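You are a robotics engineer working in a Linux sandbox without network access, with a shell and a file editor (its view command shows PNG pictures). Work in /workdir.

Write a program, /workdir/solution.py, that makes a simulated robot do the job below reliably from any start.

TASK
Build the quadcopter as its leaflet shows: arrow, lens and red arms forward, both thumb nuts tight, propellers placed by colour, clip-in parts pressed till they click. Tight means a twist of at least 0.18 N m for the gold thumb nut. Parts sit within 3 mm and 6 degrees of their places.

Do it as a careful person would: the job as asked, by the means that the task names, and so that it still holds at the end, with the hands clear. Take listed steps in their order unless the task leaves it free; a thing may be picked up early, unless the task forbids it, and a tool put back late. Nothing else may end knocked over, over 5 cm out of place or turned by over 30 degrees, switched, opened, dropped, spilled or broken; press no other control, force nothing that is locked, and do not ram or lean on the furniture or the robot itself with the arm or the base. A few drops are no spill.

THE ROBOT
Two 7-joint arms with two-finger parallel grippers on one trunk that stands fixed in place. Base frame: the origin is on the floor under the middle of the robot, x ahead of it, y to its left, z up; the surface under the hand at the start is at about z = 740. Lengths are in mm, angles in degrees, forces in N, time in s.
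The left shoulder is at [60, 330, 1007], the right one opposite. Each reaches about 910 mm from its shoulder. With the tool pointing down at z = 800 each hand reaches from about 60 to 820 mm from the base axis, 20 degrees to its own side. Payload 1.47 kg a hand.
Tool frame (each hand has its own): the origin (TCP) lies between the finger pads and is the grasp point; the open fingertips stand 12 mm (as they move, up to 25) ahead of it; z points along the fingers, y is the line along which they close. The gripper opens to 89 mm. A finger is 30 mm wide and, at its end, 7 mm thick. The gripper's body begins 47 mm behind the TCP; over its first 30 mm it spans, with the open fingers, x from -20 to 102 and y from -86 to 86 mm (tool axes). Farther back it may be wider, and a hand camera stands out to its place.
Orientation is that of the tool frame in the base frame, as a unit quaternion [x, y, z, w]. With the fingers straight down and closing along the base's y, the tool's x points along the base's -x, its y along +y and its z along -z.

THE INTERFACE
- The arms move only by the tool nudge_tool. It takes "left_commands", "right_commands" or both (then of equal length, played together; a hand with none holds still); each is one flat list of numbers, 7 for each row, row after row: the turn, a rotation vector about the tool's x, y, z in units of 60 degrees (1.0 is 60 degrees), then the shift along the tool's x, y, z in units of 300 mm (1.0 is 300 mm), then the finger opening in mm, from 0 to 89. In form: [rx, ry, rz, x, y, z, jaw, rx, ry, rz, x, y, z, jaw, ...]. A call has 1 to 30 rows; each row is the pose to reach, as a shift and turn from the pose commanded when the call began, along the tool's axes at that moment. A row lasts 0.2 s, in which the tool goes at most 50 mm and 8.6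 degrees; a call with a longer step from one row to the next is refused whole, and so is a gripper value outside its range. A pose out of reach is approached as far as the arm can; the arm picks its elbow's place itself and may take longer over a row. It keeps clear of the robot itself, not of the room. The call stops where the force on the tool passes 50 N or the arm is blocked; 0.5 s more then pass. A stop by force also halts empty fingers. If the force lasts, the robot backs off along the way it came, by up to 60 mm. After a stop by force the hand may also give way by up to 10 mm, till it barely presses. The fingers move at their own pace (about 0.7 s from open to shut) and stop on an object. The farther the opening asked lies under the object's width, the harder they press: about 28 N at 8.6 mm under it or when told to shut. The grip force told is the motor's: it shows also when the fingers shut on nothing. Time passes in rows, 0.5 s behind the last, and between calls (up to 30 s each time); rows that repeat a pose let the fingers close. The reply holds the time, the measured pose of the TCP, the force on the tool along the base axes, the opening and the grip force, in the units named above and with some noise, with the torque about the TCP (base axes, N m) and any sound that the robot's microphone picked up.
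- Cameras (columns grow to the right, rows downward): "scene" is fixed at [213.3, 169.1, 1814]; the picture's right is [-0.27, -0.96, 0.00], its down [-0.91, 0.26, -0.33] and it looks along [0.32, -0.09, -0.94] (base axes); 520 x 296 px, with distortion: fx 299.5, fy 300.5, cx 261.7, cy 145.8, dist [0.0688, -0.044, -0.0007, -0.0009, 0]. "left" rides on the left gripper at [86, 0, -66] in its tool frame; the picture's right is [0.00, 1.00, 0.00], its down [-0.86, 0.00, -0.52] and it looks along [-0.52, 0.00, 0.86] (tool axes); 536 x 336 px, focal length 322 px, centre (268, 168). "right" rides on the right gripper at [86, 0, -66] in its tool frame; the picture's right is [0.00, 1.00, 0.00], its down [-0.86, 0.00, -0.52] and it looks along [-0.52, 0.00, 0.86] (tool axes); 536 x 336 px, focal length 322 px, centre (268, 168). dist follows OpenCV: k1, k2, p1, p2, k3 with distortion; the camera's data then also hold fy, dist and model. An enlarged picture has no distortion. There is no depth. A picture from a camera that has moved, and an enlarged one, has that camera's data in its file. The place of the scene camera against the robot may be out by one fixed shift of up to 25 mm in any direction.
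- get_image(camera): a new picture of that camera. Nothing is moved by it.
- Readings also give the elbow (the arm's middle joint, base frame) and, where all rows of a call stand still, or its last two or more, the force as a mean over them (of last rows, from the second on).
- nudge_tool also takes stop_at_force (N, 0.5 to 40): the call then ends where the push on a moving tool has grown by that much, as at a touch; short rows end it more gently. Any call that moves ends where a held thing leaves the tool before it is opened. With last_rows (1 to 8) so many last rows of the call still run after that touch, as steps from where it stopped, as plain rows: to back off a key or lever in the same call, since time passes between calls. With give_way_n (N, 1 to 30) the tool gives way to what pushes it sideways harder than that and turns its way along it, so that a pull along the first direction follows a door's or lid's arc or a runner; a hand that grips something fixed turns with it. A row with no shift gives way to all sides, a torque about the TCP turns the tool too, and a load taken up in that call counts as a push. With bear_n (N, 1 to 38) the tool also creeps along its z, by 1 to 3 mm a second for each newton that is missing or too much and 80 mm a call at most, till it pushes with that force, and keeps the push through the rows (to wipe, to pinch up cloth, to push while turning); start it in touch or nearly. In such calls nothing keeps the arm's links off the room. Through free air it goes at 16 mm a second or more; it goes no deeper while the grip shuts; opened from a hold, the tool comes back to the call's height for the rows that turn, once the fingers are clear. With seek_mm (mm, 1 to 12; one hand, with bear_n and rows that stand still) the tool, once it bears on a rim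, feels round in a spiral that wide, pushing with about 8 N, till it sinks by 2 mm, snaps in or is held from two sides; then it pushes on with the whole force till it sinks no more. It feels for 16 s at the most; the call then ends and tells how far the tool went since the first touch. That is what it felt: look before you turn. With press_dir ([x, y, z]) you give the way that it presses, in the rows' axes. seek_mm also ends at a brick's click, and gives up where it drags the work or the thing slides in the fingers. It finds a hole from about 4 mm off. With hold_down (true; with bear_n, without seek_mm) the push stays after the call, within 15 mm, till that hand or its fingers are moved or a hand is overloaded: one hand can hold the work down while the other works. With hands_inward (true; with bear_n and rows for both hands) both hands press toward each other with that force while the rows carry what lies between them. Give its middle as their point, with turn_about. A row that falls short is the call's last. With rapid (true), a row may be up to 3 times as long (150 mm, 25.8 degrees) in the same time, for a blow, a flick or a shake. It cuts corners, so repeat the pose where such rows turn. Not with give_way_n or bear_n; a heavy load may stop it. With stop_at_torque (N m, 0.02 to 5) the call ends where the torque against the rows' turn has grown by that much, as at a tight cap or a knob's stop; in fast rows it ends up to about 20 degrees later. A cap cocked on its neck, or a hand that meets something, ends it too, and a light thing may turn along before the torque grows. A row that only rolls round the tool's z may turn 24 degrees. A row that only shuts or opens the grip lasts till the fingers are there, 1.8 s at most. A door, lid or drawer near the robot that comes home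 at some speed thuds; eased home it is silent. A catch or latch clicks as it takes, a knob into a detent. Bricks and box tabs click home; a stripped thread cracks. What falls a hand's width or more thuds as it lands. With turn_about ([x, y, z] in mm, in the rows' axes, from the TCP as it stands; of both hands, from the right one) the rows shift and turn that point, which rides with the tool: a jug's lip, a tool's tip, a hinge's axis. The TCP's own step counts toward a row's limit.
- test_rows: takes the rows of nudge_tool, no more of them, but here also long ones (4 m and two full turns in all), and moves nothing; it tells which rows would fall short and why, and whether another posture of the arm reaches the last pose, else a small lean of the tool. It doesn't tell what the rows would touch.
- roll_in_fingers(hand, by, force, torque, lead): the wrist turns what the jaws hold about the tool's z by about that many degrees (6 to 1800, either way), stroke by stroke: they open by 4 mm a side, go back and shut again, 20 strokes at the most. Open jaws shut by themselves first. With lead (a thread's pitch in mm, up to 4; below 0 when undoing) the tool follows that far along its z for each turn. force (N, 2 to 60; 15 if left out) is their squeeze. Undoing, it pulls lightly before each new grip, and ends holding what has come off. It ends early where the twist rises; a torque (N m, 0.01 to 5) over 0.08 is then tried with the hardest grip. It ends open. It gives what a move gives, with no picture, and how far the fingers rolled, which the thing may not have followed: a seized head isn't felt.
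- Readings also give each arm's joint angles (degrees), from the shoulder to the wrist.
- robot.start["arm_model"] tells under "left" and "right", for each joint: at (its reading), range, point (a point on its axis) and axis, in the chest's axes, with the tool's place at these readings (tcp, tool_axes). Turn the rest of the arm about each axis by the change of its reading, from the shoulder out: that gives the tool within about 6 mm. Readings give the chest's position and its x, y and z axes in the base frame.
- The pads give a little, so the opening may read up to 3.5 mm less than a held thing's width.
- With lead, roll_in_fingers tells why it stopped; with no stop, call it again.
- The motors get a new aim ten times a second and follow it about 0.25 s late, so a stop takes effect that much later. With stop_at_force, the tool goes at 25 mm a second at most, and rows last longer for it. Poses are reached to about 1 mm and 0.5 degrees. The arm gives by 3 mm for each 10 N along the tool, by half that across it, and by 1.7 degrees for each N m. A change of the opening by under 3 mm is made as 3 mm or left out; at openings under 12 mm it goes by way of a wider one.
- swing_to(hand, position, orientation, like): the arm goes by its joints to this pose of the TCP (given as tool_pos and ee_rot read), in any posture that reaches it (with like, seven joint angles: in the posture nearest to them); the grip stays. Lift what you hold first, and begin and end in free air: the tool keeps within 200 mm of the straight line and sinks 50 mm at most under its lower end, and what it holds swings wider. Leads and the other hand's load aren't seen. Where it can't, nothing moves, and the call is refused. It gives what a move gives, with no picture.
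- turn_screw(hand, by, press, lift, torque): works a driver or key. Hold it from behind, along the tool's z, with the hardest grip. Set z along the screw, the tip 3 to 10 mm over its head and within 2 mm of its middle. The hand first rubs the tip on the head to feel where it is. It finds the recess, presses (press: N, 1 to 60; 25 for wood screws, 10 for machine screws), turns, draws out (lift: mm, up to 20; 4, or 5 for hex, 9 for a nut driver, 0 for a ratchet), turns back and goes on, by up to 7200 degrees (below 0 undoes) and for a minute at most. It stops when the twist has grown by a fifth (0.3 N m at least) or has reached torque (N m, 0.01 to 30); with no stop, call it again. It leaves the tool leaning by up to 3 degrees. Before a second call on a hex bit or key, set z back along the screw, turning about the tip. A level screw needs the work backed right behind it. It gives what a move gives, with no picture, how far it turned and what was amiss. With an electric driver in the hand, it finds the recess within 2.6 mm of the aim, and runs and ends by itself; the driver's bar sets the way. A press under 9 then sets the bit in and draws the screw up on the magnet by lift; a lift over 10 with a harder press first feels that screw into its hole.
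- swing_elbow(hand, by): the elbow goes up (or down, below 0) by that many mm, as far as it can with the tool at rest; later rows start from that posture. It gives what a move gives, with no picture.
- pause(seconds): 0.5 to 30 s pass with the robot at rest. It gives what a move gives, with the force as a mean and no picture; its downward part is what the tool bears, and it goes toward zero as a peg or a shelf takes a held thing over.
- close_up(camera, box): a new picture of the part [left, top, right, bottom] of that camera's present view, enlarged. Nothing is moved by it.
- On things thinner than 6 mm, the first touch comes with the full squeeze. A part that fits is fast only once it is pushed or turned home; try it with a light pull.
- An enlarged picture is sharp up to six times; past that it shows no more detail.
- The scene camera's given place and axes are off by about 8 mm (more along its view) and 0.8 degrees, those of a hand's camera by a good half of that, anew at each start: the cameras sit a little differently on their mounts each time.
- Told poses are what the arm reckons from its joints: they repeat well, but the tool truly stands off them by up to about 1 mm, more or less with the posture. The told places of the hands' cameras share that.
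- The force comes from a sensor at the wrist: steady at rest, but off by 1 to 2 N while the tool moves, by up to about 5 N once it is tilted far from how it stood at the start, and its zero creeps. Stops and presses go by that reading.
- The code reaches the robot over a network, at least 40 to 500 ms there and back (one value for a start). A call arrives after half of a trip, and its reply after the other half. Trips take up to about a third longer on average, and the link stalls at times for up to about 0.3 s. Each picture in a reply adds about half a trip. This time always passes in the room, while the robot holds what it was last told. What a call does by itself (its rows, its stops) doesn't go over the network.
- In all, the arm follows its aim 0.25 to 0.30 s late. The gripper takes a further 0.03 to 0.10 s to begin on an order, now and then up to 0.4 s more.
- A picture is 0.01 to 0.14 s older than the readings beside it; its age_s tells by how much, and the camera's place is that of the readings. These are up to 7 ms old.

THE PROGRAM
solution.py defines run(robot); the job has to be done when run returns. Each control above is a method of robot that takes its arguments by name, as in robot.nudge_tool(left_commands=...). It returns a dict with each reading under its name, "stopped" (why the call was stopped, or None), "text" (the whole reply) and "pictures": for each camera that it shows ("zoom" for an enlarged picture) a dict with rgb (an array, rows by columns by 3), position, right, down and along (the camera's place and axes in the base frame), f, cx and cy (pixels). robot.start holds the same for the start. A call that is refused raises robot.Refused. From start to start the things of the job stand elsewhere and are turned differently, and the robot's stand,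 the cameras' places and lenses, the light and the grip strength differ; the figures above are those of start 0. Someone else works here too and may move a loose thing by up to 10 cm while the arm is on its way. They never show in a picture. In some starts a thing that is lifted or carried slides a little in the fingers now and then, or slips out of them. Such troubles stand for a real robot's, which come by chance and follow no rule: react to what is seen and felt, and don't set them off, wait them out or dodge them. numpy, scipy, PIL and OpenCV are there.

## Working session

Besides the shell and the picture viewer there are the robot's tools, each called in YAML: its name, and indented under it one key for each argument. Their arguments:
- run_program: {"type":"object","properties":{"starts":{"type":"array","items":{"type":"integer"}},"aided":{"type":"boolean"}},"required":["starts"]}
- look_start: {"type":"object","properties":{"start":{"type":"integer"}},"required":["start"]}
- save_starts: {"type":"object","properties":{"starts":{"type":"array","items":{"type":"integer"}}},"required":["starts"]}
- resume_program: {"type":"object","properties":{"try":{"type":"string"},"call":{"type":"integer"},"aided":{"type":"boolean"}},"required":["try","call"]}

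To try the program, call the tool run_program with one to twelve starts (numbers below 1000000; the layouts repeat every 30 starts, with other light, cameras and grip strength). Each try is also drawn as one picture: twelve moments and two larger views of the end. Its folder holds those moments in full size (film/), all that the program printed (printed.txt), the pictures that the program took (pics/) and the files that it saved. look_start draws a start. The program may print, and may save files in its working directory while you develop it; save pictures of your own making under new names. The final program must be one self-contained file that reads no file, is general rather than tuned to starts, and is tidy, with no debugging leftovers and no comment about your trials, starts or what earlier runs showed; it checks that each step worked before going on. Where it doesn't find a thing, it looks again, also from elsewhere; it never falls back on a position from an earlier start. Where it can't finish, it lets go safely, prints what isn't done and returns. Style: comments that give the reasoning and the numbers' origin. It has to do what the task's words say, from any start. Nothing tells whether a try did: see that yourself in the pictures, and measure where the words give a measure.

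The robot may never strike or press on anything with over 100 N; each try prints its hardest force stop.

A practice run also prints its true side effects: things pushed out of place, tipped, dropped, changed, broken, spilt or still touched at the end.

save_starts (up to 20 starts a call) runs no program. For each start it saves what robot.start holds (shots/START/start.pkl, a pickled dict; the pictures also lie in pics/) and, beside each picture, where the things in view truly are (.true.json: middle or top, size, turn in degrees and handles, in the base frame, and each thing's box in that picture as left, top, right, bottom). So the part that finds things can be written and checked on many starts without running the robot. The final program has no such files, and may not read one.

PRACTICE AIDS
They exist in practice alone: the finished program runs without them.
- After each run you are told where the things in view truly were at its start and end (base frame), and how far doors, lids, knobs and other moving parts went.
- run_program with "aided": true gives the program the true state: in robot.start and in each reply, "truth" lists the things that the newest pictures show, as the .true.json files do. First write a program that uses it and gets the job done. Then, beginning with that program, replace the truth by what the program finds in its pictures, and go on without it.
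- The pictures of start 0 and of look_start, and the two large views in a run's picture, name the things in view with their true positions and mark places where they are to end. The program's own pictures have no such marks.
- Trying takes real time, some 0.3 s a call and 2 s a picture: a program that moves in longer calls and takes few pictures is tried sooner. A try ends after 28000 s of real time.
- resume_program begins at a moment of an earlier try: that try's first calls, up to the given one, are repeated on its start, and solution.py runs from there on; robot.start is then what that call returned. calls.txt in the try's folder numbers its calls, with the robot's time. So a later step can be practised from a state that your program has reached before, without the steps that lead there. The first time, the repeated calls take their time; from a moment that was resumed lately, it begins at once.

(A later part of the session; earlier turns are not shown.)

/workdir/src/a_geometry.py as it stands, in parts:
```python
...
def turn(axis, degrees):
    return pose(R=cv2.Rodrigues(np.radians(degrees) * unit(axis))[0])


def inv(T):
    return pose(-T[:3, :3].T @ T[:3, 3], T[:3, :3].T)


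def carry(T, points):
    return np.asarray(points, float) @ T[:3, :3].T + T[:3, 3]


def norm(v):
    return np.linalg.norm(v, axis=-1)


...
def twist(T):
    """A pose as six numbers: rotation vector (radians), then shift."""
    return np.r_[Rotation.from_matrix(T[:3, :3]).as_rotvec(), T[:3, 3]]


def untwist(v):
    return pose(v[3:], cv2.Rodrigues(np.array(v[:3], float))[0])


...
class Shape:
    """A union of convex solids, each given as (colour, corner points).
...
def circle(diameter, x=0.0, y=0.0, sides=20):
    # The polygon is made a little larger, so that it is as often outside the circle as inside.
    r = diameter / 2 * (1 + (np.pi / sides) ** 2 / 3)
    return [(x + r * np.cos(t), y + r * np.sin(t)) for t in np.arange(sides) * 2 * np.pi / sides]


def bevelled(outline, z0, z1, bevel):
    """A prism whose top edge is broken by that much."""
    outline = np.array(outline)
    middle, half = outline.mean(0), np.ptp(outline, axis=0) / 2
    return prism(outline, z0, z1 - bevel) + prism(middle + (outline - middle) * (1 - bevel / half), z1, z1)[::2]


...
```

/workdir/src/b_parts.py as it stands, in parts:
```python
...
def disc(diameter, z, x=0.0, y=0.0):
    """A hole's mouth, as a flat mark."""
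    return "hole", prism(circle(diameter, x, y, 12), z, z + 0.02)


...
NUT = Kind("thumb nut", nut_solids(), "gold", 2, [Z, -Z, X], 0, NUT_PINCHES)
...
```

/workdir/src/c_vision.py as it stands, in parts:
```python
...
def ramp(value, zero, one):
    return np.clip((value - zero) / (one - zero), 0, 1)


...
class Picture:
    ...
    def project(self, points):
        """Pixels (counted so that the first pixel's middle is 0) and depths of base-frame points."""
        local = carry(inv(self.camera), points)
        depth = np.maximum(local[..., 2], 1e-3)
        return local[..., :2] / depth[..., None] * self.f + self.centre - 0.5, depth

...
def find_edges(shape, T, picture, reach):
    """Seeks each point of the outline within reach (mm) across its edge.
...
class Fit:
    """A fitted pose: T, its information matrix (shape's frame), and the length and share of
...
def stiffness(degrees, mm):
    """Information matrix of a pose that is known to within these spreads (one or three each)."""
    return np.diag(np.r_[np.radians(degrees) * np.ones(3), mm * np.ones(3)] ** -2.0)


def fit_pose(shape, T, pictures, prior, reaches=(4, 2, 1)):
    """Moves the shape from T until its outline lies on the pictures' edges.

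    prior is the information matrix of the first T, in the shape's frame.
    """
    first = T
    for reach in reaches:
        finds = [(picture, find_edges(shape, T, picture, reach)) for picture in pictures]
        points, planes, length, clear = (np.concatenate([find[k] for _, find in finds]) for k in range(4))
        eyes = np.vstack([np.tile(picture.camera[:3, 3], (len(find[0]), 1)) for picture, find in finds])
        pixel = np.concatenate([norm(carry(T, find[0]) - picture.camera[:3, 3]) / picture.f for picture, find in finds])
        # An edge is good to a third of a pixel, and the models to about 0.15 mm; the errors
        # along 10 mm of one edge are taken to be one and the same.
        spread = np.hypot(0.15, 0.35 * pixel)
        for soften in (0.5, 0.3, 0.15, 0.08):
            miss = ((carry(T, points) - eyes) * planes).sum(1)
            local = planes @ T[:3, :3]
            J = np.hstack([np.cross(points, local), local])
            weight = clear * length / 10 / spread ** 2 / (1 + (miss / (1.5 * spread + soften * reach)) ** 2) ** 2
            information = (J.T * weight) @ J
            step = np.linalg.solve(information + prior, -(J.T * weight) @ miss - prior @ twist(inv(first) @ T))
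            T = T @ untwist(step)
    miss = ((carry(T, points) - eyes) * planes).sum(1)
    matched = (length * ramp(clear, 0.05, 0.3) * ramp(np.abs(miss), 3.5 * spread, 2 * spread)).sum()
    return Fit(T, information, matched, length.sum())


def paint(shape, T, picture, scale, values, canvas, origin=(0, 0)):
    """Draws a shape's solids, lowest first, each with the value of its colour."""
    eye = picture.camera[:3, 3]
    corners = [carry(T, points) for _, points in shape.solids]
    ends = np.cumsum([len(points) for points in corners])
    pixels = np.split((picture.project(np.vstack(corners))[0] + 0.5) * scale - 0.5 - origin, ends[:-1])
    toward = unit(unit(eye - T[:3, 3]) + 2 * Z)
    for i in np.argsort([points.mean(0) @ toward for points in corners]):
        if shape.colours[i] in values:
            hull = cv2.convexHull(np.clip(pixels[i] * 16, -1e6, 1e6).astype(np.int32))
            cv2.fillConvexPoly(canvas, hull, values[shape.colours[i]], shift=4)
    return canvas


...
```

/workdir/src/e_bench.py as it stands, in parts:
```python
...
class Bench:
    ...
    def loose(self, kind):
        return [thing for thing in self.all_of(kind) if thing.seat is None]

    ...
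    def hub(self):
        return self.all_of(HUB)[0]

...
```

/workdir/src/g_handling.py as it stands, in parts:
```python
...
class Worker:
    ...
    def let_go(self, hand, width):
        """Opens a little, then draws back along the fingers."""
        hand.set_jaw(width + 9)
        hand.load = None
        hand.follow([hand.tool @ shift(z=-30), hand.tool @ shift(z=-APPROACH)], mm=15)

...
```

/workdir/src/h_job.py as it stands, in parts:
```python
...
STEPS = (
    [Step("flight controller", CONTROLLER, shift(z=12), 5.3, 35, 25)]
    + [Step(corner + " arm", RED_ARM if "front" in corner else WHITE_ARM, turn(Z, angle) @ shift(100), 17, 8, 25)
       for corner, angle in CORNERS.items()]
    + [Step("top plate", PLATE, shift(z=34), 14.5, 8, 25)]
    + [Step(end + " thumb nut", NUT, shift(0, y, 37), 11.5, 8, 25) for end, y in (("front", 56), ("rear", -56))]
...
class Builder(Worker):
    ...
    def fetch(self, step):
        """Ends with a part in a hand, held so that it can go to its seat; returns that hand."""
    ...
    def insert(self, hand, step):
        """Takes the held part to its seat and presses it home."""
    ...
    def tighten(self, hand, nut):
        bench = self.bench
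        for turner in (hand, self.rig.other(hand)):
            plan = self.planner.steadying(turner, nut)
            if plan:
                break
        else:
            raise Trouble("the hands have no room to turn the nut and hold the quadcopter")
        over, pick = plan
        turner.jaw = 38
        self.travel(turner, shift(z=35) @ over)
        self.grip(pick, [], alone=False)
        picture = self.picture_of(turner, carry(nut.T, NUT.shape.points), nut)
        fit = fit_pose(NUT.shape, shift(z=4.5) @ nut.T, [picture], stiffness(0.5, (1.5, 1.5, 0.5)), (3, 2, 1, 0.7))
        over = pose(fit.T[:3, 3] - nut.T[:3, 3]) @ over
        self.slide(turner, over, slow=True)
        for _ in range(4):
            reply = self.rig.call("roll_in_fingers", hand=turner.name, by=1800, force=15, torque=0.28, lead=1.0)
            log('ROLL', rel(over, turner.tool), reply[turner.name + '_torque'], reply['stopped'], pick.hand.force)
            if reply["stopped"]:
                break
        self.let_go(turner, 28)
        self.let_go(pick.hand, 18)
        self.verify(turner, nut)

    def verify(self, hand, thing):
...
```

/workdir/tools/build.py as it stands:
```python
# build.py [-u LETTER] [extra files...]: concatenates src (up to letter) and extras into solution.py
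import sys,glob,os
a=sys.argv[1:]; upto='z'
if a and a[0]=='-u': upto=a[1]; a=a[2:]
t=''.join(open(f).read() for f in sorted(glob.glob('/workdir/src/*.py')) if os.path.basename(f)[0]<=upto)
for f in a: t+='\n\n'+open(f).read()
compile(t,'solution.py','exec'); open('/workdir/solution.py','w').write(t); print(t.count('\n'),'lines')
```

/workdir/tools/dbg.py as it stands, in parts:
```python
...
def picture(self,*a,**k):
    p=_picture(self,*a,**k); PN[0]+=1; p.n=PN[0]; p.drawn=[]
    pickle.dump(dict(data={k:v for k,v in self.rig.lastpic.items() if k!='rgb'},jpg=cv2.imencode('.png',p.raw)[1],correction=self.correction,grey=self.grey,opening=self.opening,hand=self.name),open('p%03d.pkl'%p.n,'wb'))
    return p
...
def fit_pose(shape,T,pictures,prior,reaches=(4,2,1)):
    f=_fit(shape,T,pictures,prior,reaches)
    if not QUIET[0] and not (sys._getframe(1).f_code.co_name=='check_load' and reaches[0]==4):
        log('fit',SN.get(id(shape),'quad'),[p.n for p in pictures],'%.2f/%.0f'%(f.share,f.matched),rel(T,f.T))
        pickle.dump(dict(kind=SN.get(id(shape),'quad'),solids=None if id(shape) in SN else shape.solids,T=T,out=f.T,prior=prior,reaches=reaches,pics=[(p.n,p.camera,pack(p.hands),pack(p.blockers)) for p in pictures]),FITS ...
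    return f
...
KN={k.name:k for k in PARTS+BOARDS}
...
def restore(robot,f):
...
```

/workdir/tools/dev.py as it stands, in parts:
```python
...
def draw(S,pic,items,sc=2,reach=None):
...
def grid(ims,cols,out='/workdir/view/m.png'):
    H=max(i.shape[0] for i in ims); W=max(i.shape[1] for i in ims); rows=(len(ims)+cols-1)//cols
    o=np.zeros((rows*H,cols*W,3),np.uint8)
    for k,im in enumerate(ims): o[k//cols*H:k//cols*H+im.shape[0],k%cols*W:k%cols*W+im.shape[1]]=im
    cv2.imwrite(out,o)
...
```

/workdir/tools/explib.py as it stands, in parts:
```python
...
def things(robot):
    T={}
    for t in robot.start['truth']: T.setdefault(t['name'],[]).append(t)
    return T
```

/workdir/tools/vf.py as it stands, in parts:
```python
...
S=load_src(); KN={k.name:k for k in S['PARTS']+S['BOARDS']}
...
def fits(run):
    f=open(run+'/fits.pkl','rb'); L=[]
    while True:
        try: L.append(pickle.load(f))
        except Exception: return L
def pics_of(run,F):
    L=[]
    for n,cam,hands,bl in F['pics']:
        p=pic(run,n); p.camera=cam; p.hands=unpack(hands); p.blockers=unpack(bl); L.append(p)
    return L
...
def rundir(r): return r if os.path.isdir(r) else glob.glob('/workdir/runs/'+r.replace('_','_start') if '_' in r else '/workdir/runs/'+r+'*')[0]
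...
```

```bash
cd /workdir && cut -c1-330 runs/015_start24/log.txt; tail -12 runs/015_start24/calls.txt
```

```text
 387 fetch(front thumb nut) #230
 387  locate(thumb nut@[ 698.6 -160.6  737.3] y-0 t2, right) #230
 397   fit thumb nut [1, 2] 0.85/177 d[0.8 0.8 1. ] r[ 2.  -0.2  4.3]
 397   recognise thumb nut ('0.84/173', '[ 699.4 -159.7  738.2] y6 t1')
 397  take(Pick(right w26 mid[ 0.   0.  16.9] lean0 inpart0 roll4 spare8 cost0.7), [2]) #235
 400   fit thumb nut [3] 0.96/103 d[ 0.   0.  -0.4] r[-0.  -0.2  0.1]
 400   fit thumb nut [1, 2, 3] 0.88/274 d[ 0.1  0.1 -0.2] r[ 0.2 -0.3  0.4]
 408   fit thumb nut [4] 0.94/75 d[-0.2 -0.1  0.3] r[ 0.1 -0.1  0.1]
 408 insert(right, front thumb nut) #243
 408  aim(right, front thumb nut, [ 0. 56. 37.] y-90 t0) #243
 412   fit thumb nut [5] 0.68/55 d[-0.4 -0.1  0.2] r[-0.2  0.7  0. ]
 412   fit quad [5] 0.86/934 d[ 0.4 -1.3 -0.9] r[0.2 0.  0.6]
 416  #248 nudge_tool stopped in row 4 (right hand): touch F [-0.6  0.   0.1] open 25.2
 424  PUSH 15.5:0 15.4:2 14.7:4 12.2:4 12.0:5 10.0:6 10.0:8 9.8:11 [-2.9 -1.8 11. ]
 426  END d[-1.1 -0.5  4.8] r[ 0.2  0.  -0.1] [-0.1  1.2  0.6]
 428  verify(right, thumb nut@[304.1  19.8 775. ] y1 t0) #259
 428   fit quad [6] 0.76/925 d[-0.6 -0.5 -0.7] r[ 0.1 -0.1  0. ]
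 428   fit thumb nut [6] 0.62/66 d[-2.7 -0.2  2.7] r[ 0.3 -0.6  0.1]
 428  tighten(right, thumb nut@[304.6  19.1 775.2] y1 t0) #260
 428   steadying(right, thumb nut@[304.6  19.1 775.2] y1 t0) -> ([304.7  19.1 813.4] y55 t180, Pick(left w18 mid[16.  0. 27.] lean15 inpart15 roll68 spare8 cost-3.5)) 
 436   fit white arm [7] 0.59/146 d[0.  0.2 1.8] r[-0.  -0.3 -0.5]
 436   fit white arm [7] 0.57/142 d[-0.4  0.2  1.3] r[ 0.1 -0.1 -0.4]
 440   fit thumb nut [8] 0.71/76 d[-1.2 -0.4  0.1] r[ 0. -0.  0.]
 507   #270 roll_in_fingers fingers rolled: 1050.0 | strokes: 7 F [-0.2  0.2 -0.1] open 37.2
 507   ROLL d[-0.5 -0.9  1.8] r[  0.2  -0.1 150.1] [-0.01, -0.05, 0.0] None [-1.3 -1.2  0.2]
 568   #271 roll_in_fingers fingers rolled: 900.0 | strokes: 6 F [0.4 0.6 0.1] open 37.2
 568   ROLL d[-0.5 -0.7  3.5] r[  0.   0. 150.] [-0.07, 0.05, -0.01] None [-0.7 -1.2  0.2]
 603   #272 roll_in_fingers fingers rolled: 272.0 | strokes: 4 | stopped: the twist at the wrist rose to the torque asked for F [0.2 0.2 0.1] open 36.3
 603   ROLL d[-0.7 -1.2  3.9] r[ 0.5  0.4 32.4] [0.0, 0.01, -0.02] the twist at the wrist rose to the torque asked for [ 0.1 -0.3 -0.2]
 608   verify(right, thumb nut@[304.6  19.1 775.2] y1 t0) #276
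 608    fit quad [9] 0.72/912 d[ 0.1  0.6 -0.4] r[-0.1 -0.1 -0.3]
 608    fit thumb nut [9] 0.63/67 d[-0.3  0.5 -0.3] r[ 0.4 -0.1  0.1]
 608 fetch(rear thumb nut) #277
 608  locate(thumb nut@[ 727.2 -332.5  745.3] y78 t3, right) #277
 619   fit thumb nut [10, 11] 0.88/183 d[-1.4 -0.3  1.5] r[0.6 3.1 2. ]
 619   recognise thumb nut ('0.88/185', '[ 727.4 -334.   746.7] y2 t0')
 619  take(Pick(right w26 mid[ 0.   0.  16.9] lean1 inpart0 roll5 spare8 cost0.7), [2]) #283
 624   fit thumb nut [12] 0.94/101 d[ 0.4  0.1 -0.3] r[-0. -0. -0.]
 624   fit thumb nut [10, 11, 12] 0.88/277 d[ 0.4 -0.  -0.1] r[-0.1 -0.6  0.6]
 631   fit thumb nut [13] 0.89/75 d[-0.3  0.4  0.1] r[-0.4  0.1  0. ]
 631 insert(right, rear thumb nut) #291
 631  aim(right, rear thumb nut, [  0. -56.  37.] y0 t0) #291
 634   fit thumb nut [14] 0.92/77 d[ 0.2 -0.8  0.7] r[-0.7 -0.1  0. ]
 634   fit quad [14] 0.68/787 d[-0.7  0.2 -0.8] r[-0.2 -0.3  0.1]
 638  #296 nudge_tool stopped in row 5 (right hand): touch F [-0.1  0.1  0.9] open 25.5
 644  PUSH 12.8:1 12.3:3 11.2:4 11.2:5 11.2:7 11.1:11 [-2.8 -2.6 11.4]
 646  END d[ 0.7 -0.3  6.2] r[ 0.  -0.3 -0.2] [1.4 1.6 1.6]
 649  verify(right, thumb nut@[415.6  19.3 775.1] y90 t0) #305
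 649   fit quad [15] 0.72/1129 d[ 0.7  0.6 -1. ] r[-0.  -0.1  0.1]
 649   fit thumb nut [15] 0.83/87 d[-0.3  1.1  4.3] r[-0.9 -0.2  0. ]
 649  tighten(right, thumb nut@[415.1  20.2 774.8] y91 t0) #306
 649   steadying(right, thumb nut@[415.1  20.2 774.8] y91 t0) -> ([415.1  20.1 813.1] y45 t180, Pick(left w32 mid[50.   0.  28.7] lean37 inpart38 roll55 spare8 cost-2.7)) 
 657   fit white arm [16] 0.69/104 d[0.6 0.2 1.4] r[-0.2  1.  -0.4]
 657   fit white arm [16] 0.69/103 d[ 0.4 -0.1  0.2] r[-0.   0.2 -0. ]
 661   fit thumb nut [17] 0.92/99 d[-0.4  0.3  0.3] r[-0. -0. -0.]
 727   #316 roll_in_fingers fingers rolled: 1090.0 | strokes: 7 F [0.2 0.3 0.1] open 38.4
 727   ROLL d[-0.1  0.7  2.4] r[  -0.4    0.9 -169.3] [-0.02, 0.02, 0.0] None [ 0.4 -0.4 -0.5]
 788   #317 roll_in_fingers fingers rolled: 900.0 | strokes: 6 F [-0.1  0.6  0.2] open 38.4
 788   ROLL d[-0.7 -0.1  4.6] r[  -1.1    0.1 -168.6] [-0.06, -0.02, 0.0] None [ 0.3 -0.2  0. ]
 822   #318 roll_in_fingers fingers rolled: 182.0 | strokes: 4 | stopped: the twist at the wrist rose to the torque asked for F [-0.1 -0.3 -0.1] open 37.2
 822   ROLL d[-0.3  0.2  4.7] r[ 0.1  0.6 41.2] [0.07, -0.02, -0.01] the twist at the wrist rose to the torque asked for [0.7 0.1 0.9]
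 828   verify(right, thumb nut@[415.1  20.2 774.8] y91 t0) #322
 828    fit quad [18] 0.06/89 d[2.3 0.2 0.6] r[-0.1 -0.  -0.6]
 828    TROUBLE the quadcopter isn't where it was in verify
312 660.0 s nudge_tool
313 661.1 s nudge_tool
314 661.3 s close_up
315 663.4 s nudge_tool
316 727.0 s roll_in_fingers
317 787.5 s roll_in_fingers
318 821.5 s roll_in_fingers
319 822.4 s nudge_tool
320 824.1 s nudge_tool
321 825.9 s nudge_tool
322 827.5 s nudge_tool
323 827.7 s get_image
```

```bash
cd /workdir && sed -i 's/self.let_go(pick.hand, 18)/self.let_go(pick.hand, pick.grasp.pinch.width)/' src/h_job.py && cat > tools/xr.py <<'EOF'
def run(robot):
    b=restore(robot,'/workdir/runs/015_start24/s07.pkl')
    nut=b.bench.loose(NUT)[0]; b.bench.things.remove(nut)
    nut.seat=STEPS[7].seats[0]; nut.step=STEPS[7]; nut.T=b.bench.hub.T@nut.seat; b.bench.things.append(nut)
    b.rig.left.parked=b.rig.right.parked=False
    b.let_go(b.rig.left,32); b.verify(b.rig.right,nut)
    for step in STEPS[8:]: b.insert(b.fetch(step),step)
EOF
python3 tools/build.py tools/dbg.py tools/xr.py
```

```text
2016 lines
```

resume_program:
  try: "015_start24"
  call: 320

```text
start 24: the program ran to its end; ended at 1174 s after 242 calls; force stops 0; side effects: none; picture: runs/016_start24/film.png
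truly, at the start (base frame, mm): quadcopter hub plate middle [522.0, 15.0, 764.0], turned 114.0 degrees; red motor arm middle [525.0, 175.0, 766.0], turned 148.0 degrees; red motor arm middle [601.0, 336.0, 779.0], turned 91.0 degrees; white motor arm middle [545.0, 335.0, 779.0], turned 91.0 degrees; white motor arm middle [657.0, 336.0, 779.0], turned 91.0 degrees; top plate middle [802.0, 402.0, 758.0], turned -4.0 degrees; orange push-on propeller middle [532.0, -322.0, 761.0], turned 5.0 degrees; green push-on propeller middle [631.0, -312.0, 761.0], turned 5.0 degrees; orange push-on propeller middle [681.0, -308.0, 761.0], turned 5.0 degrees; green push-on propeller middle [582.0, -317.0, 761.0], turned 5.0 degrees; flight controller middle [725.0, -49.0, 748.0], turned 34.0 degrees; gold thumb nut middle [699.0, -158.0, 751.0], turned 119.0 degrees; gold thumb nut middle [727.0, -332.0, 759.0], turned -45.0 degrees; clip-in battery middle [406.0, -155.0, 753.0], turned 20.0 degrees; nose camera middle [678.0, 54.0, 755.0], turned -51.0 degrees; gps mast middle [572.0, -135.0, 762.0], turned -5.0 degrees
truly, at the end (base frame, mm): quadcopter hub plate middle [357.0, 22.0, 764.0], turned 89.0 degrees; red motor arm middle [292.0, 93.0, 771.0], turned 133.0 degrees; red motor arm middle [289.0, -46.0, 771.0], turned -136.0 degrees; white motor arm middle [428.0, -47.0, 771.0], turned -45.0 degrees; white motor arm middle [429.0, 92.0, 771.0], turned 46.0 degrees; top plate middle [359.0, 22.0, 780.0], turned -91.0 degrees; orange push-on propeller middle [256.0, 130.0, 799.0], turned 134.0 degrees; orange push-on propeller middle [465.0, -84.0, 799.0], turned 135.0 degrees; green push-on propeller middle [465.0, 129.0, 799.0], turned -135.0 degrees; flight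 controller middle [359.0, 22.0, 759.0], turned 89.0 degrees; gold thumb nut middle [303.0, 23.0, 787.0], turned 44.0 degrees; gold thumb nut middle [415.0, 21.0, 787.0], turned -64.0 degrees; clip-in battery middle [359.0, 22.0, 789.0], turned 89.0 degrees; nose camera middle [264.0, 24.0, 766.0], turned 88.0 degrees; gps mast middle [446.0, 21.0, 794.0], turned -14.0 degrees; arm board middle [624.0, 336.0, 749.0], turned -89.0 degrees
```

```bash
cd /workdir && cut -c1-250 runs/016_start24/log.txt | grep -v "^ *[0-9]*   *recognise\|nudge_tool stopped\|aim(\|verify("
```

```text
 828  fit quad [1] 0.66/1006 d[ 0.3  1.1 -0.7] r[ 0.  -0.5 -0.4]
 828  fit thumb nut [1] 0.80/85 d[-0.3 -0.6  0.3] r[-0.4 -0.   0.1]
 828 fetch(battery) #281
 828  locate(battery@[ 408.  -157.7  738.6] y21 t6, left) #281
 840   fit battery [2, 3] 0.77/457 d[-0.6  1.6  2. ] r[ 1.5  5.6 -0. ]
 840  take(Pick(left w34 mid[ 0.  0. 17.] lean0 inpart0 roll-15 spare8 cost0.8), [2]) #287
 843   fit battery [4] 0.91/242 d[-0.3 -0.5  0. ] r[-0.3 -0.1 -0. ]
 843   fit battery [2, 3, 4] 0.79/678 d[ 0.2 -0.1  0. ] r[ 0.  -1.1 -0.1]
 851   fit battery [5] 0.70/146 d[-0.1 -0.6  0.4] r[-0.   0.4 -0.1]
 851 insert(left, battery) #295
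 855   fit battery [6] 0.57/117 d[-0.2  1.  -0.8] r[ 0.6  0.  -0.5]
 855   fit quad [6] 0.64/529 d[ 0.8 -0.3  0.8] r[-0.2  0.  -0.8]
 855   fit top plate [6] 0.59/207 d[-0.2  0.2 -0.3] r[ 0.2 -0.1 -0.8]
 868  #309 nudge_tool heard: snap F [0.  0.1 8.3] open 33.9
 868  PUSH 13.6:1 13.4:3 12.7:4 10.8:4 10.4:7 10.0:9 9.5:11 8.8:13 8.4:15 5.0 CLICK [-0.2  0.1  9.4]
 871  END d[-0.6  0.4 -0. ] r[-0.1  0.3 -0. ] [ 2.2 -1.3  2.7]
 874   fit quad [7] 0.64/839 d[0.1 0.2 1.1] r[-0.2 -0.3 -0.1]
 874   fit battery [7] 0.80/182 d[-0.1 -0.5  0.8] r[-0.5  0.4 -0.3]
 874 fetch(GPS mast) #314
 874  locate(GPS mast@[ 616.8 -139.1  759.5] y-4 t89, right) #314
 885   fit GPS mast [8, 9] 0.89/427 d[ 1.9 -1.1  0.7] r[ 0.  -1.5  0.8]
 885  take(Pick(right w44 mid[ 0.   0.  76.3] lean38 inpart52 roll-37 spare8 cost3.5), [2]) #319
 891   fit GPS mast [10] 0.84/199 d[-1.8  0.8 -2. ] r[-0.1  1.  -0. ]
 891   fit GPS mast [8, 9, 10] 0.64/461 d[ 0.6  0.5 -0.3] r[-0.1  0.2 -1.6]
 900   fit GPS mast [11] 0.87/210 d[-2.1 -0.2 -1.4] r[-0.1  1.   0. ]
 900 insert(right, GPS mast) #327
 906   fit GPS mast [12] 0.75/174 d[-0.6 -0.3 -0.1] r[-0.3 -0.1  0.1]
 906   fit quad [12] 0.64/835 d[ 0.9  1.6 -0.5] r[ 0.  -0.6  0. ]
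 933  #353 nudge_tool heard: snap F [-3.2 -2.8 17.9] open 44.1
 933  PUSH 26.0:-0 24.9:-0 22.5:-0 21.6:0 20.4:-0 18.2:0 17.2:-0 16.1:0 13.7:-0 12.6:-0 11.2:0 9.0:0 7.9:-0 6.4:0 6.1:3 6.0:6 6.0:8 5.9:10 6.1:13 6.0:15 5.1 CLICK [-2.9 -2.9 17.8]
 936  END d[-0.9 -0.9  0.2] r[ 0.1  0.1 -0.1] [2.  1.8 1.4]
 940   fit quad [13] 0.63/773 d[-0.1  0.1 -0.3] r[ 0.  -0.5 -0. ]
 940   fit GPS mast [13] 0.44/80 d[-0.8  0.7 -1. ] r[ 0.8 -0.5  0.1]
 940 fetch(nose camera) #360
 940  locate(nose camera@[674.7  50.3 741.9] y-52 t1, left) #360
 950   fit nose camera [14, 15] 0.87/239 d[ 0.2 -0.4 -1.9] r[-0.8  0.   0.8]
 950  take(Pick(left w26 mid[ 0.  0. 21.] lean1 inpart0 roll63 spare8 cost0.9), [2]) #365
 953   fit nose camera [16] 1.00/130 d[-0.1 -0.  -0.4] r[ 0.1  0.6 -0.3]
 953   fit nose camera [14, 15, 16] 0.90/366 d[-0.1  0.  -0.2] r[-0.1  0.3 -0.1]
 961   fit nose camera [17] 0.97/89 d[-0.1  0.1 -0.1] r[ 0.8  0.2 -0.3]
 961 insert(left, nose camera) #373
 967   fit nose camera [18] 0.82/77 d[0.1 0.6 0.2] r[ 1.2 -0.1  0.1]
 967   fit quad [18] 0.87/665 d[-1.8 -1.   0.3] r[ 0.4  0.2 -0.7]
 977  #383 nudge_tool heard: snap F [-1.1  4.5 15.5] open 26.1
 977  PUSH 5.4:1 5.2:5 5.2:8 5.1:9 5.0:14 4.0 CLICK [-1.6  4.5 15.5]
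 979  END d[ 0.1 -0.  -1. ] r[ 0.   0.2 -0.3] [ 2.1 -1.4  1.7]
 984   fit quad [19] 0.74/1152 d[ 0.5 -0.7  0.1] r[0.3 0.1 0.3]
 984   fit nose camera [19] 0.81/92 d[-0.1  1.2  1.6] r[-0.4 -0.8  0.1]
 984 fetch(front right propeller) #389
 984  locate(orange propeller@[ 532.  -324.3  754.8] y96 t1, right) #389
 995   fit orange propeller [20, 21] 0.90/580 d[ 0.9 -1.1 -0.9] r[-1.   0.5  0.3]
 995  take(Pick(right w15 mid[0.  0.  7.5] lean1 inpart0 roll-85 spare8 cost1.4), [2]) #394
1000   fit orange propeller [22] 0.95/288 d[-1.4  0.4  1. ] r[-0.4 -0.1 -0.1]
1000   fit orange propeller [20, 21, 22] 0.91/865 d[-0.1  0.3 -0.7] r[ 0.1 -0.4 -0.1]
1008   fit orange propeller [23] 0.89/186 d[-0.   0.1 -0.4] r[ 0.1 -0.5  0. ]
1008 insert(right, front right propeller) #402
1012   fit orange propeller [24] 0.82/170 d[-1.5 -0.   1.8] r[-0.3 -0.6 -0. ]
1012   fit quad [24] 0.66/734 d[ 0.2 -0.8 -1. ] r[0.  0.4 0.2]
1012   fit red arm [24] 0.83/234 d[-0.1 -0.1 -0. ] r[-0. -0. -0.]
1030  #419 nudge_tool heard: snap F [-1.7 -3.  16.2] open 15.9
1030  PUSH 15.7:0 14.6:0 12.5:0 11.4:0 10.3:0 8.6:1 8.5:3 7.7:5 7.6:7 7.6:9 7.4:13 7.7:14 6.6 CLICK [-1.4 -3.  16.3]
1033  END d[-0.9  0.   2.3] r[-0.   0.1 -0.1] [1.7 2.  2.6]
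1036   fit quad [25] 0.67/822 d[ 0.3  0.  -1. ] r[-0.   0.2  0.8]
1036   fit orange propeller [25] 0.89/271 d[-2.3  0.2  3.7] r[-0.9 -1.7 -0.2]
1036 fetch(rear left propeller) #425
1036  locate(orange propeller@[ 681.9 -309.   769.3] y-84 t179, right) #425
1043   fit orange propeller [26, 27] 0.78/471 d[-0.1 -0.6  3.1] r[ 1.6  0.4 -0.1]
1043  take(Pick(right w15 mid[0.  0.  7.5] lean1 inpart0 roll-86 spare8 cost1.6), [2]) #429
1049   fit orange propeller [28] 0.93/284 d[-1.7  0.6  1. ] r[ 0.4  0.6 -0.1]
1049   fit orange propeller [26, 27, 28] 0.85/773 d[-0.3  0.4 -1. ] r[ 0.2 -0.  -0. ]
1056   fit orange propeller [29] 0.88/180 d[ 0.2  0.1 -0.6] r[ 0.3 -0.6 -0.2]
1056 insert(right, rear left propeller) #437
1061   fit orange propeller [30] 0.82/168 d[-1. -0.  1.] r[-0.1  0.8  0. ]
1061   fit quad [30] 0.65/395 d[-1.4  2.1  0. ] r[0.4 0.  1. ]
1061   fit white arm [30] 0.80/223 d[-0.1 -0.1  0. ] r[-0.1  0.   0.3]
1074  #449 nudge_tool heard: snap F [-3.5 -1.6 16.8] open 15.9
1074  PUSH 6.9:1 6.6:4 6.4:5 5.9:8 5.8:9 5.7:13 5.6:14 4.6 CLICK [-2.9 -1.6 16.5]
1077  END d[-0.3  0.2  0.2] r[ 0.2 -0.  -0.1] [1.3 2.4 2. ]
1080   fit quad [31] 0.72/739 d[ 0.4 -0.5 -0.9] r[ 0.4 -0.1 -1.2]
1080   fit orange propeller [31] 0.93/279 d[-2.2 -0.4  2.4] r[-2.1  1.2  0.8]
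1080 fetch(front left propeller) #455
1080  locate(green propeller@[ 632.4 -315.1  754.6] y96 t4, right) #455
1086   fit green propeller [32, 33] 0.91/553 d[ 1.5  0.1 -1.7] r[ 3.2 -1.  -0.3]
1086  take(Pick(right w15 mid[0.  0.  7.5] lean1 inpart0 roll-86 spare8 cost1.5), [2]) #459
1092   fit green propeller [34] 0.95/287 d[-0.6 -0.   0.5] r[ 1.6  0.9 -0.1]
1092   fit green propeller [32, 33, 34] 0.91/836 d[-0.2 -0.   0.2] r[ 0.9  0.  -0. ]
1099   fit green propeller [35] 0.93/192 d[ 0.1  0.  -0.5] r[-0.1 -0.6  0.2]
1099 insert(right, front left propeller) #467
1105   fit green propeller [36] 0.92/187 d[-0.6  0.   1. ] r[ 0.7  0.8 -0. ]
1105   fit quad [36] 0.76/754 d[ 1.7 -0.4 -1.1] r[0.  0.1 0.2]
1105   fit red arm [36] 0.88/221 d[ 0.1  0.1 -0.1] r[0.1 0.  0.3]
1122  #483 nudge_tool heard: snap F [-3.7 -4.8 17.5] open 15.9
1122  PUSH 14.4:-0 13.8:1 11.5:-0 9.3:-0 8.7:-0 7.4:-0 6.6:2 6.4:5 6.1:8 5.7:12 5.6:14 5.0 CLICK [-3.4 -5.1 16.9]
1123  #484 nudge_tool heard: pop F [1.1 2.2 3.8] open 15.9
1123  END d[-0.1 -0.1  0.4] r[0.6 0.2 0.2] [1.4 1.9 3.2]
1125  #485 nudge_tool heard: snap F [-0.2  0.4 -0.1] open 24.0
1126   fit quad [37] 0.72/790 d[-0.1  0.2 -0.8] r[0.  0.1 0.2]
1126   fit green propeller [37] 0.96/291 d[ 0.2 -0.3  0.1] r[1.4 0.5 0.5]
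1126 fetch(rear right propeller) #487
1126  locate(green propeller@[ 581.8 -318.7  753.1] y96 t2, right) #487
1134   fit green propeller [38, 39] 0.84/507 d[ 0.2 -1.1  1.5] r[-3.9 -0.3  0.1]
1134  take(Pick(right w15 mid[0.  0.  7.5] lean2 inpart0 roll-85 spare8 cost1.5), [2]) #491
1139   fit green propeller [40] 0.94/286 d[-0.5  0.5 -0.9] r[ 2.   1.2 -0.2]
1139   fit green propeller [38, 39, 40] 0.87/796 d[-0.3  0.3 -0.5] r[ 0.9 -0.3 -0.1]
1146   fit green propeller [41] 0.92/200 d[ 0.2  0.1 -1.4] r[-0.1  0.1 -0.1]
1146 insert(right, rear right propeller) #499
1152   fit green propeller [42] 0.94/199 d[-0.4  0.   0.5] r[0.4 0.4 0. ]
1152   fit quad [42] 0.66/430 d[-1.3 -1.3  1.2] r[-0.   0.1  1. ]
1152   fit white arm [42] 0.75/208 d[ 0.3 -0.1 -0. ] r[-0.1  0.1  0. ]
1167  #513 nudge_tool heard: snap F [-3.9 -3.3 17.3] open 15.9
1167  PUSH 4.7:1 4.4:3 4.0:4 3.9:7 3.9:7 3.8:10 3.8:12 3.7:15 3.6:15 2.7 CLICK [-3.1 -3.6 16.7]
1171  END d[ 0.5  0.7 -1.8] r[ 0.6 -0.  -0.1] [2.4 2.3 3.4]
1174   fit quad [43] 0.59/637 d[ 0.7 -0.2  0.9] r[-0.1  0.1 -0.5]
1174   fit green propeller [43] 0.96/282 d[-0.4  0.1 -0.7] r[1.  0.8 0.3]
```

View /workdir/runs/016_start24/film.png

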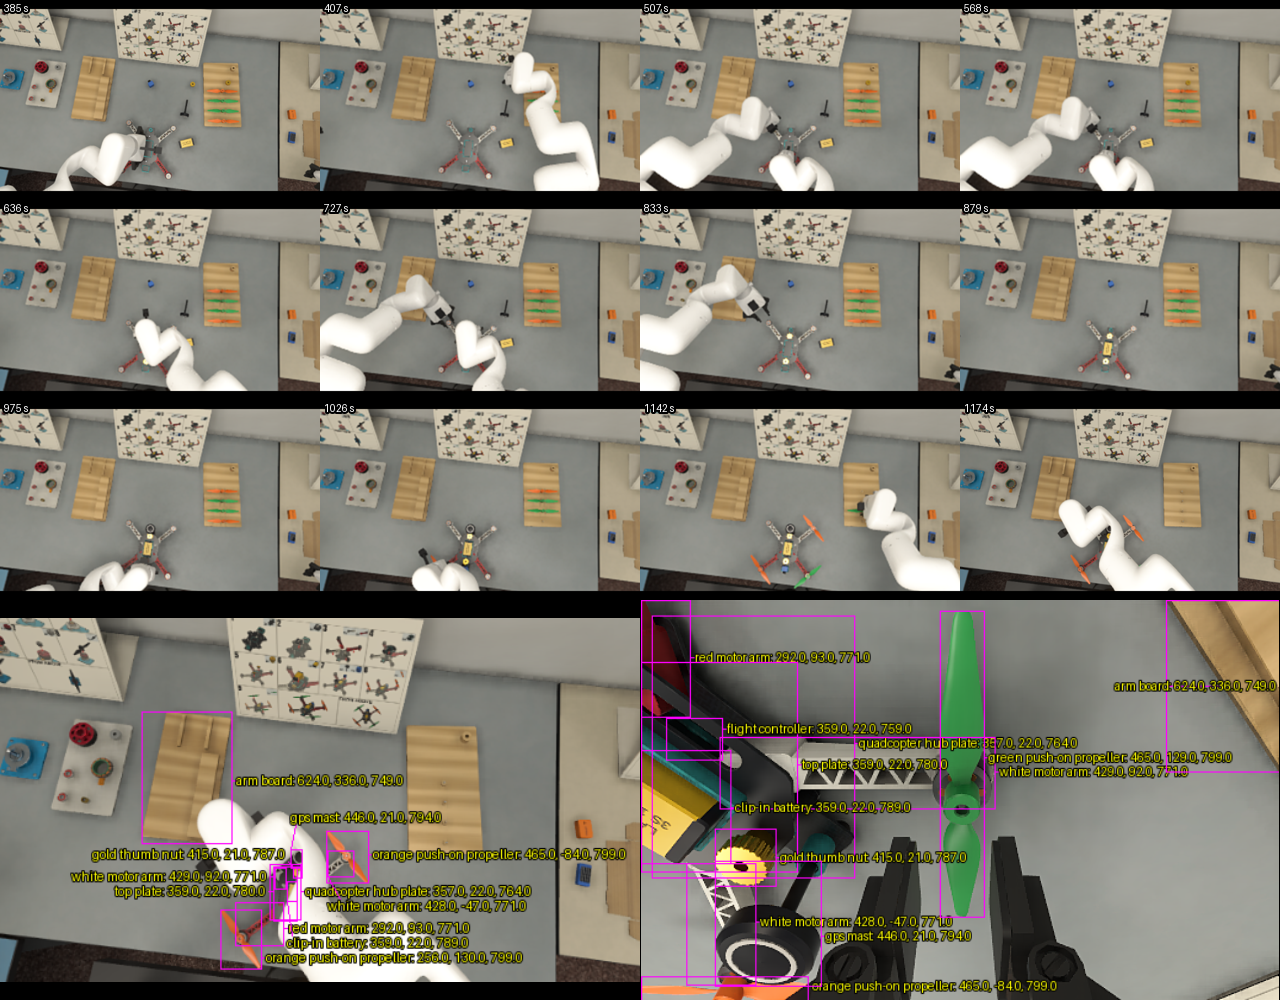

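```bash
cd /workdir && cat > tools/t3.py <<'EOF'
import sys; sys.path.insert(0,'/workdir/tools')
from vf import *
for r in sys.argv[1:]:
    run=rundir(r)
    for F in fits(run):
        if F['kind'] in KN and F['reaches']==(2.5,1.5,1,0.7) and not F['pics'][0][3]:
            P=pics_of(run,F); 
            for p in P: p.hands=p.hands[:1]
            f=S['fit_pose'](KN[F['kind']].shape,F['T'],P,F['prior'],F['reaches'])
            t=S['inv'](P[0].tool); m=KN[F['kind']].shape.middle
            d=lambda T:(S['carry'](t@T,m)-S['carry'](t@F['T'],m)).round(1)
            print(F['kind'][:10].ljust(10),P[0].n,'f%4.0f'%P[0].f,'old',d(F['out']),'new',d(f.T),'%.2f'%f.share,'b%.1f'%getattr(f,'b',0))
EOF
python3 - <<'EOF'
f='/workdir/src/c_vision.py'; t=open(f).read()
old=t[t.index('    first = T\n'):t.index('def paint(')]
new='''    # Blur makes a part look a little fatter or thinner, which would pass for nearness. So how far
    # all edges lie out, counted in their spreads, is a seventh unknown.
    first, swell, known = T, 0.0, np.diag([0.0] * 6 + [0.5])
    known[:6, :6] = prior
    for reach in reaches:
        finds = [(picture, find_edges(shape, T, picture, reach)) for picture in pictures]
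        points, planes, length, clear = (np.concatenate([find[k] for _, find in finds]) for k in range(4))
        eyes = np.vstack([np.tile(picture.camera[:3, 3], (len(find[0]), 1)) for picture, find in finds])
        pixel = np.concatenate([norm(carry(T, find[0]) - picture.camera[:3, 3]) / picture.f for picture, find in finds])
        # An edge is good to a third of a pixel, and the models to about 0.15 mm; the errors
        # along 10 mm of one edge are taken to be one and the same.
        spread = np.hypot(0.15, 0.35 * pixel)
        for soften in (0.5, 0.3, 0.15, 0.08):
            miss = ((carry(T, points) - eyes) * planes).sum(1) + swell * spread
            local = planes @ T[:3, :3]
            J = np.c_[np.cross(points, local), local, spread]
            weight = clear * length / 10 / spread ** 2 / (1 + (miss / (1.5 * spread + soften * reach)) ** 2) ** 2
            information = (J.T * weight) @ J
            step = np.linalg.solve(information + known, -(J.T * weight) @ miss - known @ np.r_[twist(inv(first) @ T), swell])
            T, swell = T @ untwist(step[:6]), np.clip(swell + step[6], -1.5, 1.5)
    miss = ((carry(T, points) - eyes) * planes).sum(1) + swell * spread
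    matched = (length * ramp(clear, 0.05, 0.3) * ramp(np.abs(miss), 3.5 * spread, 2 * spread)).sum()
    information = information[:6, :6] - np.outer(information[6, :6], information[6, :6]) / (information + known)[6, 6]
    fit = Fit(T, information, matched, length.sum()); fit.b = swell
    return fit


'''
t=t.replace(old,new); open(f,'w').write(t)
EOF
export OMP_NUM_THREADS=1; python3 tools/t3.py 016_24 015_24 014_24; grep recogn runs/016_start24/log.txt
```

```text
battery    5 f 450 old [ 0.6 -0.  -0.4] new [ 0.3 -0.  -0.1] 0.71 b0.4
battery    6 f 322 old [-0.9  0.2  0.8] new [-0.6  0.2  0.3] 0.56 b-0.8
GPS mast   11 f 360 old [0.3 0.1 1.9] new [0.9 0.2 1.2] 0.88 b-1.0
GPS mast   12 f 322 old [-0.4  0.1  0.6] new [ 0.3  0.  -0.2] 0.78 b-1.3
nose camer 17 f 647 old [-0.2 -0.  -0. ] new [ 0.1 -0.  -0.3] 0.98 b-0.4
nose camer 18 f 322 old [ 0.3  0.  -0.3] new [ 0.5  0.1 -0.5] 0.82 b-0.2
orange pro 23 f 322 old [0.1 0.1 0.4] new [0.1 0.1 0.3] 0.88 b-0.1
orange pro 24 f 322 old [ 1.6  0.  -1.8] new [ 0.1 -0.  -0.1] 0.86 b1.4
orange pro 29 f 322 old [-0.1  0.   0.6] new [-0.   0.   0.4] 0.88 b-0.2
orange pro 30 f 322 old [ 0.9 -0.  -1. ] new [ 0.2 -0.  -0. ] 0.84 b0.9
green prop 35 f 322 old [0.  0.1 0.5] new [0.1 0.  0.4] 0.93 b-0.2
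green prop 36 f 322 old [ 0.5 -0.  -1. ] new [ 0.1 -0.  -0.3] 0.92 b0.9
green prop 41 f 322 old [-0.2  0.1  1.4] new [0.1 0.1 0.8] 0.96 b-0.6
green prop 42 f 322 old [ 0.3 -0.  -0.5] new [ 0.2 -0.  -0.2] 0.92 b0.3
thumb nut  4 f 783 old [-0.2  0.  -0.3] new [-0.3  0.  -0.2] 0.96 b0.2
thumb nut  5 f 322 old [-0.3  0.  -0.2] new [-0.4  0.1 -0.2] 0.68 b-0.3
thumb nut  13 f 783 old [-0.5  0.1 -0.1] new [-0.5  0.1 -0.1] 0.89 b-0.1
thumb nut  14 f 322 old [ 0.7 -0.  -0.7] new [ 0.5  0.  -0.5] 0.92 b0.4
white arm  4 f 322 old [ 0.6 -0.  -0.3] new [ 0.6 -0.  -0.4] 0.82 b-0.2
white arm  5 f 322 old [ 0.7 -0.1 -0.2] new [ 0.7 -0.1 -0.2] 0.78 b-0.0
white arm  10 f 368 old [ 0.7  0.  -0.3] new [ 0.5  0.  -0.2] 0.93 b0.3
white arm  11 f 322 old [0.1 0.  0. ] new [0.1 0.  0.1] 0.89 b0.0
top plate  16 f 387 old [ 0.2 -0.3  0.2] new [ 0.4 -0.2 -0. ] 0.71 b-0.4
top plate  17 f 322 old [ 0.   0.  -0.1] new [ 0.4  0.2 -0.5] 0.65 b-0.7
thumb nut  22 f 784 old [-0.2  0.1 -0.2] new [-0.2  0.1 -0.2] 0.91 b0.1
thumb nut  23 f 322 old [-0.4 -0.  -0.2] new [-0.4 -0.  -0.3] 0.68 b-0.5
thumb nut  28 f 783 old [-0.4  0.2 -0. ] new [-0.4  0.2 -0.1] 0.84 b-0.1
thumb nut  29 f 322 old [-0.  -0.  -0.4] new [-0.  -0.  -0.4] 0.94 b-0.0
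 840   recognise battery ('0.79/466', '[ 406.6 -156.4  740.5] y20 t0')
 885   recognise GPS mast ('0.89/432', '[ 616.1 -140.1  761.4] y88 t90')
 950   recognise nose camera ('0.87/237', '[674.5  49.9 740. ] y-51 t1')
 995   recognise orange propeller ('0.90/580', '[ 533.  -323.2  753.9] y96 t1')
1043   recognise orange propeller ('0.82/500', '[ 682.4 -309.   754.8] y96 t1')
1086   recognise green propeller ('0.90/548', '[ 632.3 -313.6  753. ] y96 t0')
1134   recognise green propeller ('0.84/507', '[ 582.9 -318.4  754.5] y96 t2')
```

```bash
cd /workdir && cat > tools/t4.py <<'EOF'
import sys; sys.path.insert(0,'/workdir/tools')
from vf import *
run=rundir(sys.argv[1]); ims=[]
FLIP=S['shift'](z=5.55)@S['turn'](S['X'],180)@S['shift'](z=-5.55)
for F in fits(run):
    if 'prop' in F['kind'] and len(F['pics'])==2:
        P=pics_of(run,F); sh=KN[F['kind']].shape
        out=[]
        for T in (F['out'],F['out']@FLIP):
            f=S['fit_pose'](sh,T,P,S['stiffness'](6,5),(2,1.5,1)); out.append('up%.0f %.2f/%.0f'%(f.T[2,2],f.share,f.matched))
            if P[0].n==int(sys.argv[2]):
                for p in P:
                    im=draw(S,p,[(sh,f.T)],4,1.0); c=((p.project(S['carry'](f.T,(0,0,7)))[0]+.5)*4).astype(int)
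                    ims.append(cv2.getRectSubPix(im,(380,380),(float(c[0]),float(c[1]))))
        print(P[0].n,out)
grid(ims,4)
EOF
export OMP_NUM_THREADS=1; python3 tools/t4.py 016_24 26
```

```text
20 ['up1 0.91/596', 'up-1 0.84/542']
26 ['up-1 0.78/470', 'up1 0.83/511']
32 ['up1 0.90/547', 'up-1 0.79/481']
38 ['up1 0.84/510', 'up-1 0.75/449']
```

View /workdir/view/m.png

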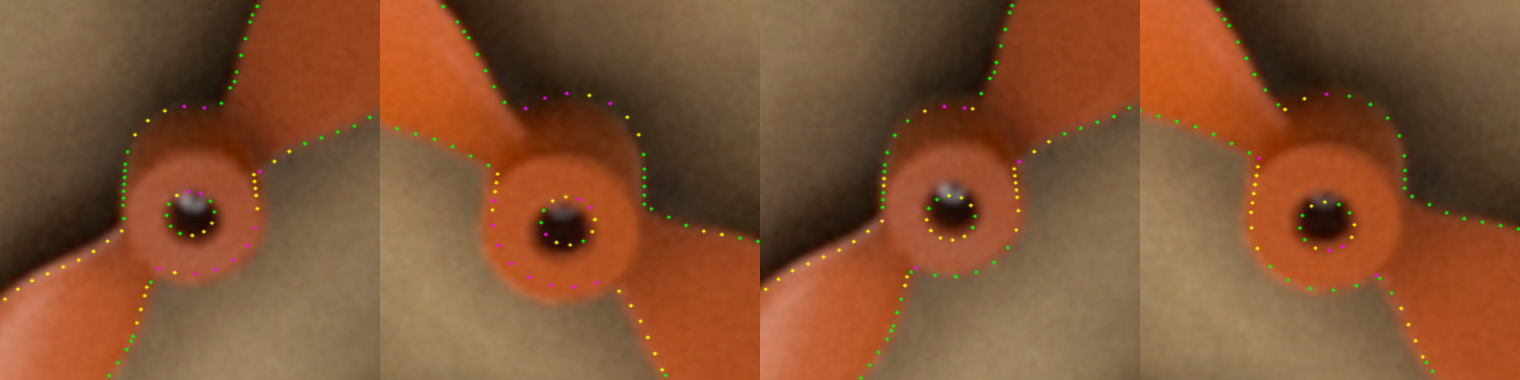

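```bash
cd /workdir && cat > tools/t5.py <<'EOF'
import sys; sys.path.insert(0,'/workdir/tools')
from vf import *
globals().update(S)
run=rundir('016_24')
FS=[F for F in fits(run) if 'prop' in F['kind'] and len(F['pics'])==3]
PP=[pics_of(run,F) for F in FS]
def solids(colour,hand,p):
    st=[(7,6.4,4),(13,9,4.6),(20,15.9,6.3),(28,18.3,5.5),(40,16.2,3.6),(58,10.9,1.6),(76,5.7,0.7)]
    cuts=[[(r,u*(c+p[5])/2,p[4]+hand*u*ri/2+v/2) for u in(-1,1) for v in(-1,1)] for r,c,ri in st]
    bl=[(colour,carry(turn(Z,a),cuts[i]+cuts[i+1])) for a in(0,180) for i in range(6)]
    return [(colour,bevelled(circle(p[0]),0,p[1],p[2])),disc(p[3],p[1]),disc(p[3],-.02)]+bl
def score(p):
    s=0
    for F,P in zip(FS,PP):
        c=F['kind'].split()[0]; sh=Shape(solids(c,1 if c=='green' else -1,p))
        s+=fit_pose(sh,F['out'],P,stiffness(3,3),(1.5,1)).share
    return s/4
p=np.array([15,15,.6,5.4,5.55,0]); best=score(p); print(best)
for it in range(2):
    for k,d in enumerate([.5,.5,.3,.3,.5,.3]):
        for s in (1,-1):
            while True:
                q=p.copy(); q[k]+=s*d
                if q[2]<.05: break
                v=score(q)
                if v>best+.001: p,best=q,v
                else: break
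    print(p,best)
EOF
export OMP_NUM_THREADS=1; time python3 tools/t5.py
```

```text
0.9024054886186936
[15.5  14.    0.3   5.1   5.55  0.3 ] 0.9211284365554723
[15.5  14.    0.3   5.1   5.05  0.3 ] 0.9235839245548516
real	0m7.030s
user	0m6.909s
sys	0m0.114s
```

```bash
cd /workdir && python3 - <<'EOF'
import json,glob
seen={}
for f in glob.glob('shots/24/pics/*.true.json')+glob.glob('shots/24/*.true.json'):
    d=json.load(open(f))
    for t in (d if isinstance(d,list) else d.get('things',[])):
        seen[t.get('name')]={k:v for k,v in t.items() if k in('size','middle','top')}
for k,v in seen.items(): print(k,v)
EOF
cat tools/truth.py; ls runs | head -30 | tr '\n' ' '; ls runs/012_start2 runs/007_start2
```

```text
quadcopter hub plate {'size': [119.0, 205.0, 47.0]}
red motor arm {'size': [136.0, 32.0, 62.0]}
white motor arm {'size': [136.0, 32.0, 62.0]}
top plate {'size': [92.0, 136.0, 14.0]}
orange push-on propeller {'size': [18.0, 152.0, 15.0]}
green push-on propeller {'size': [18.0, 152.0, 15.0]}
flight controller {'size': [32.0, 32.0, 16.0]}
gold thumb nut {'size': [26.0, 26.0, 22.0]}
clip-in battery {'size': [34.0, 68.0, 26.0]}
nose camera {'size': [26.0, 32.0, 30.0]}
gps mast {'size': [44.0, 44.0, 85.0]}
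import json,glob,pickle
def truth(s):
    out={}
    things=[]
    for c in ('scene','left','right'):
        try: d=json.load(open(f'/workdir/shots/{s}/pics/000_{c}.true.json'))
        except FileNotFoundError: continue
        for t in d['things']:
            k=(t['name'],tuple(t['centre']))
            if k not in out: out[k]=t
    return list(out.values())
if __name__=='__main__':
    import sys
    for s in sys.argv[1:]:
        print('---',s)
        st=pickle.load(open(f'/workdir/shots/{s}/start.pkl','rb'))
        p=st['pictures']['scene']
        print(p['position'],p['along'],p['f'],p['rgb'].shape,st['left_tool_pos'],st['right_tool_pos'],st['chest position'])
        for t in sorted(truth(s),key=lambda t:t['name']):
            print('  %-26s'%t['name'],t['centre'],'yaw',t['yaw'],'tilt',t['tilt'],t['foot_top_z'],t['size'],{k:v for k,v in t.items() if k not in('name','centre','yaw','tilt','foot_top_z','size','box')})
002_start1 004_start0 005_start0 006_start0 007_start0 007_start1 007_start10 007_start11 007_start2 007_start3 007_start4 007_start5 007_start6 007_start7 007_start8 007_start9 008_start0 009_start1 010_start1 011_start24 012_start11 012_start13 012_start2 012_start3 012_start5 012_start7 013_start24 014_start24 015_start24 016_start24 runs/007_start2:
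calls.txt
film
film.png
pics
printed.txt
solution.py
sv_left0.pkl
sv_left0.png
sv_left1.pkl
sv_left1.png
sv_right0.pkl
sv_right0.png
sv_right1.pkl
sv_right1.png

runs/012_start2:
001_cal.jpg
001_cal.pkl
002_cal.jpg
002_cal.pkl
003_cal.jpg
003_cal.pkl
004_cal.jpg
004_cal.pkl
005_cal.jpg
005_cal.pkl
006_cal.jpg
006_cal.pkl
007_cal.jpg
007_cal.pkl
008_cal.jpg
008_cal.pkl
009_cal.jpg
009_cal.pkl
010_cal.jpg
010_cal.pkl
calls.txt
film
film.png
hub.pkl
log.txt
pics
printed.txt
solution.py
survey.pkl
```

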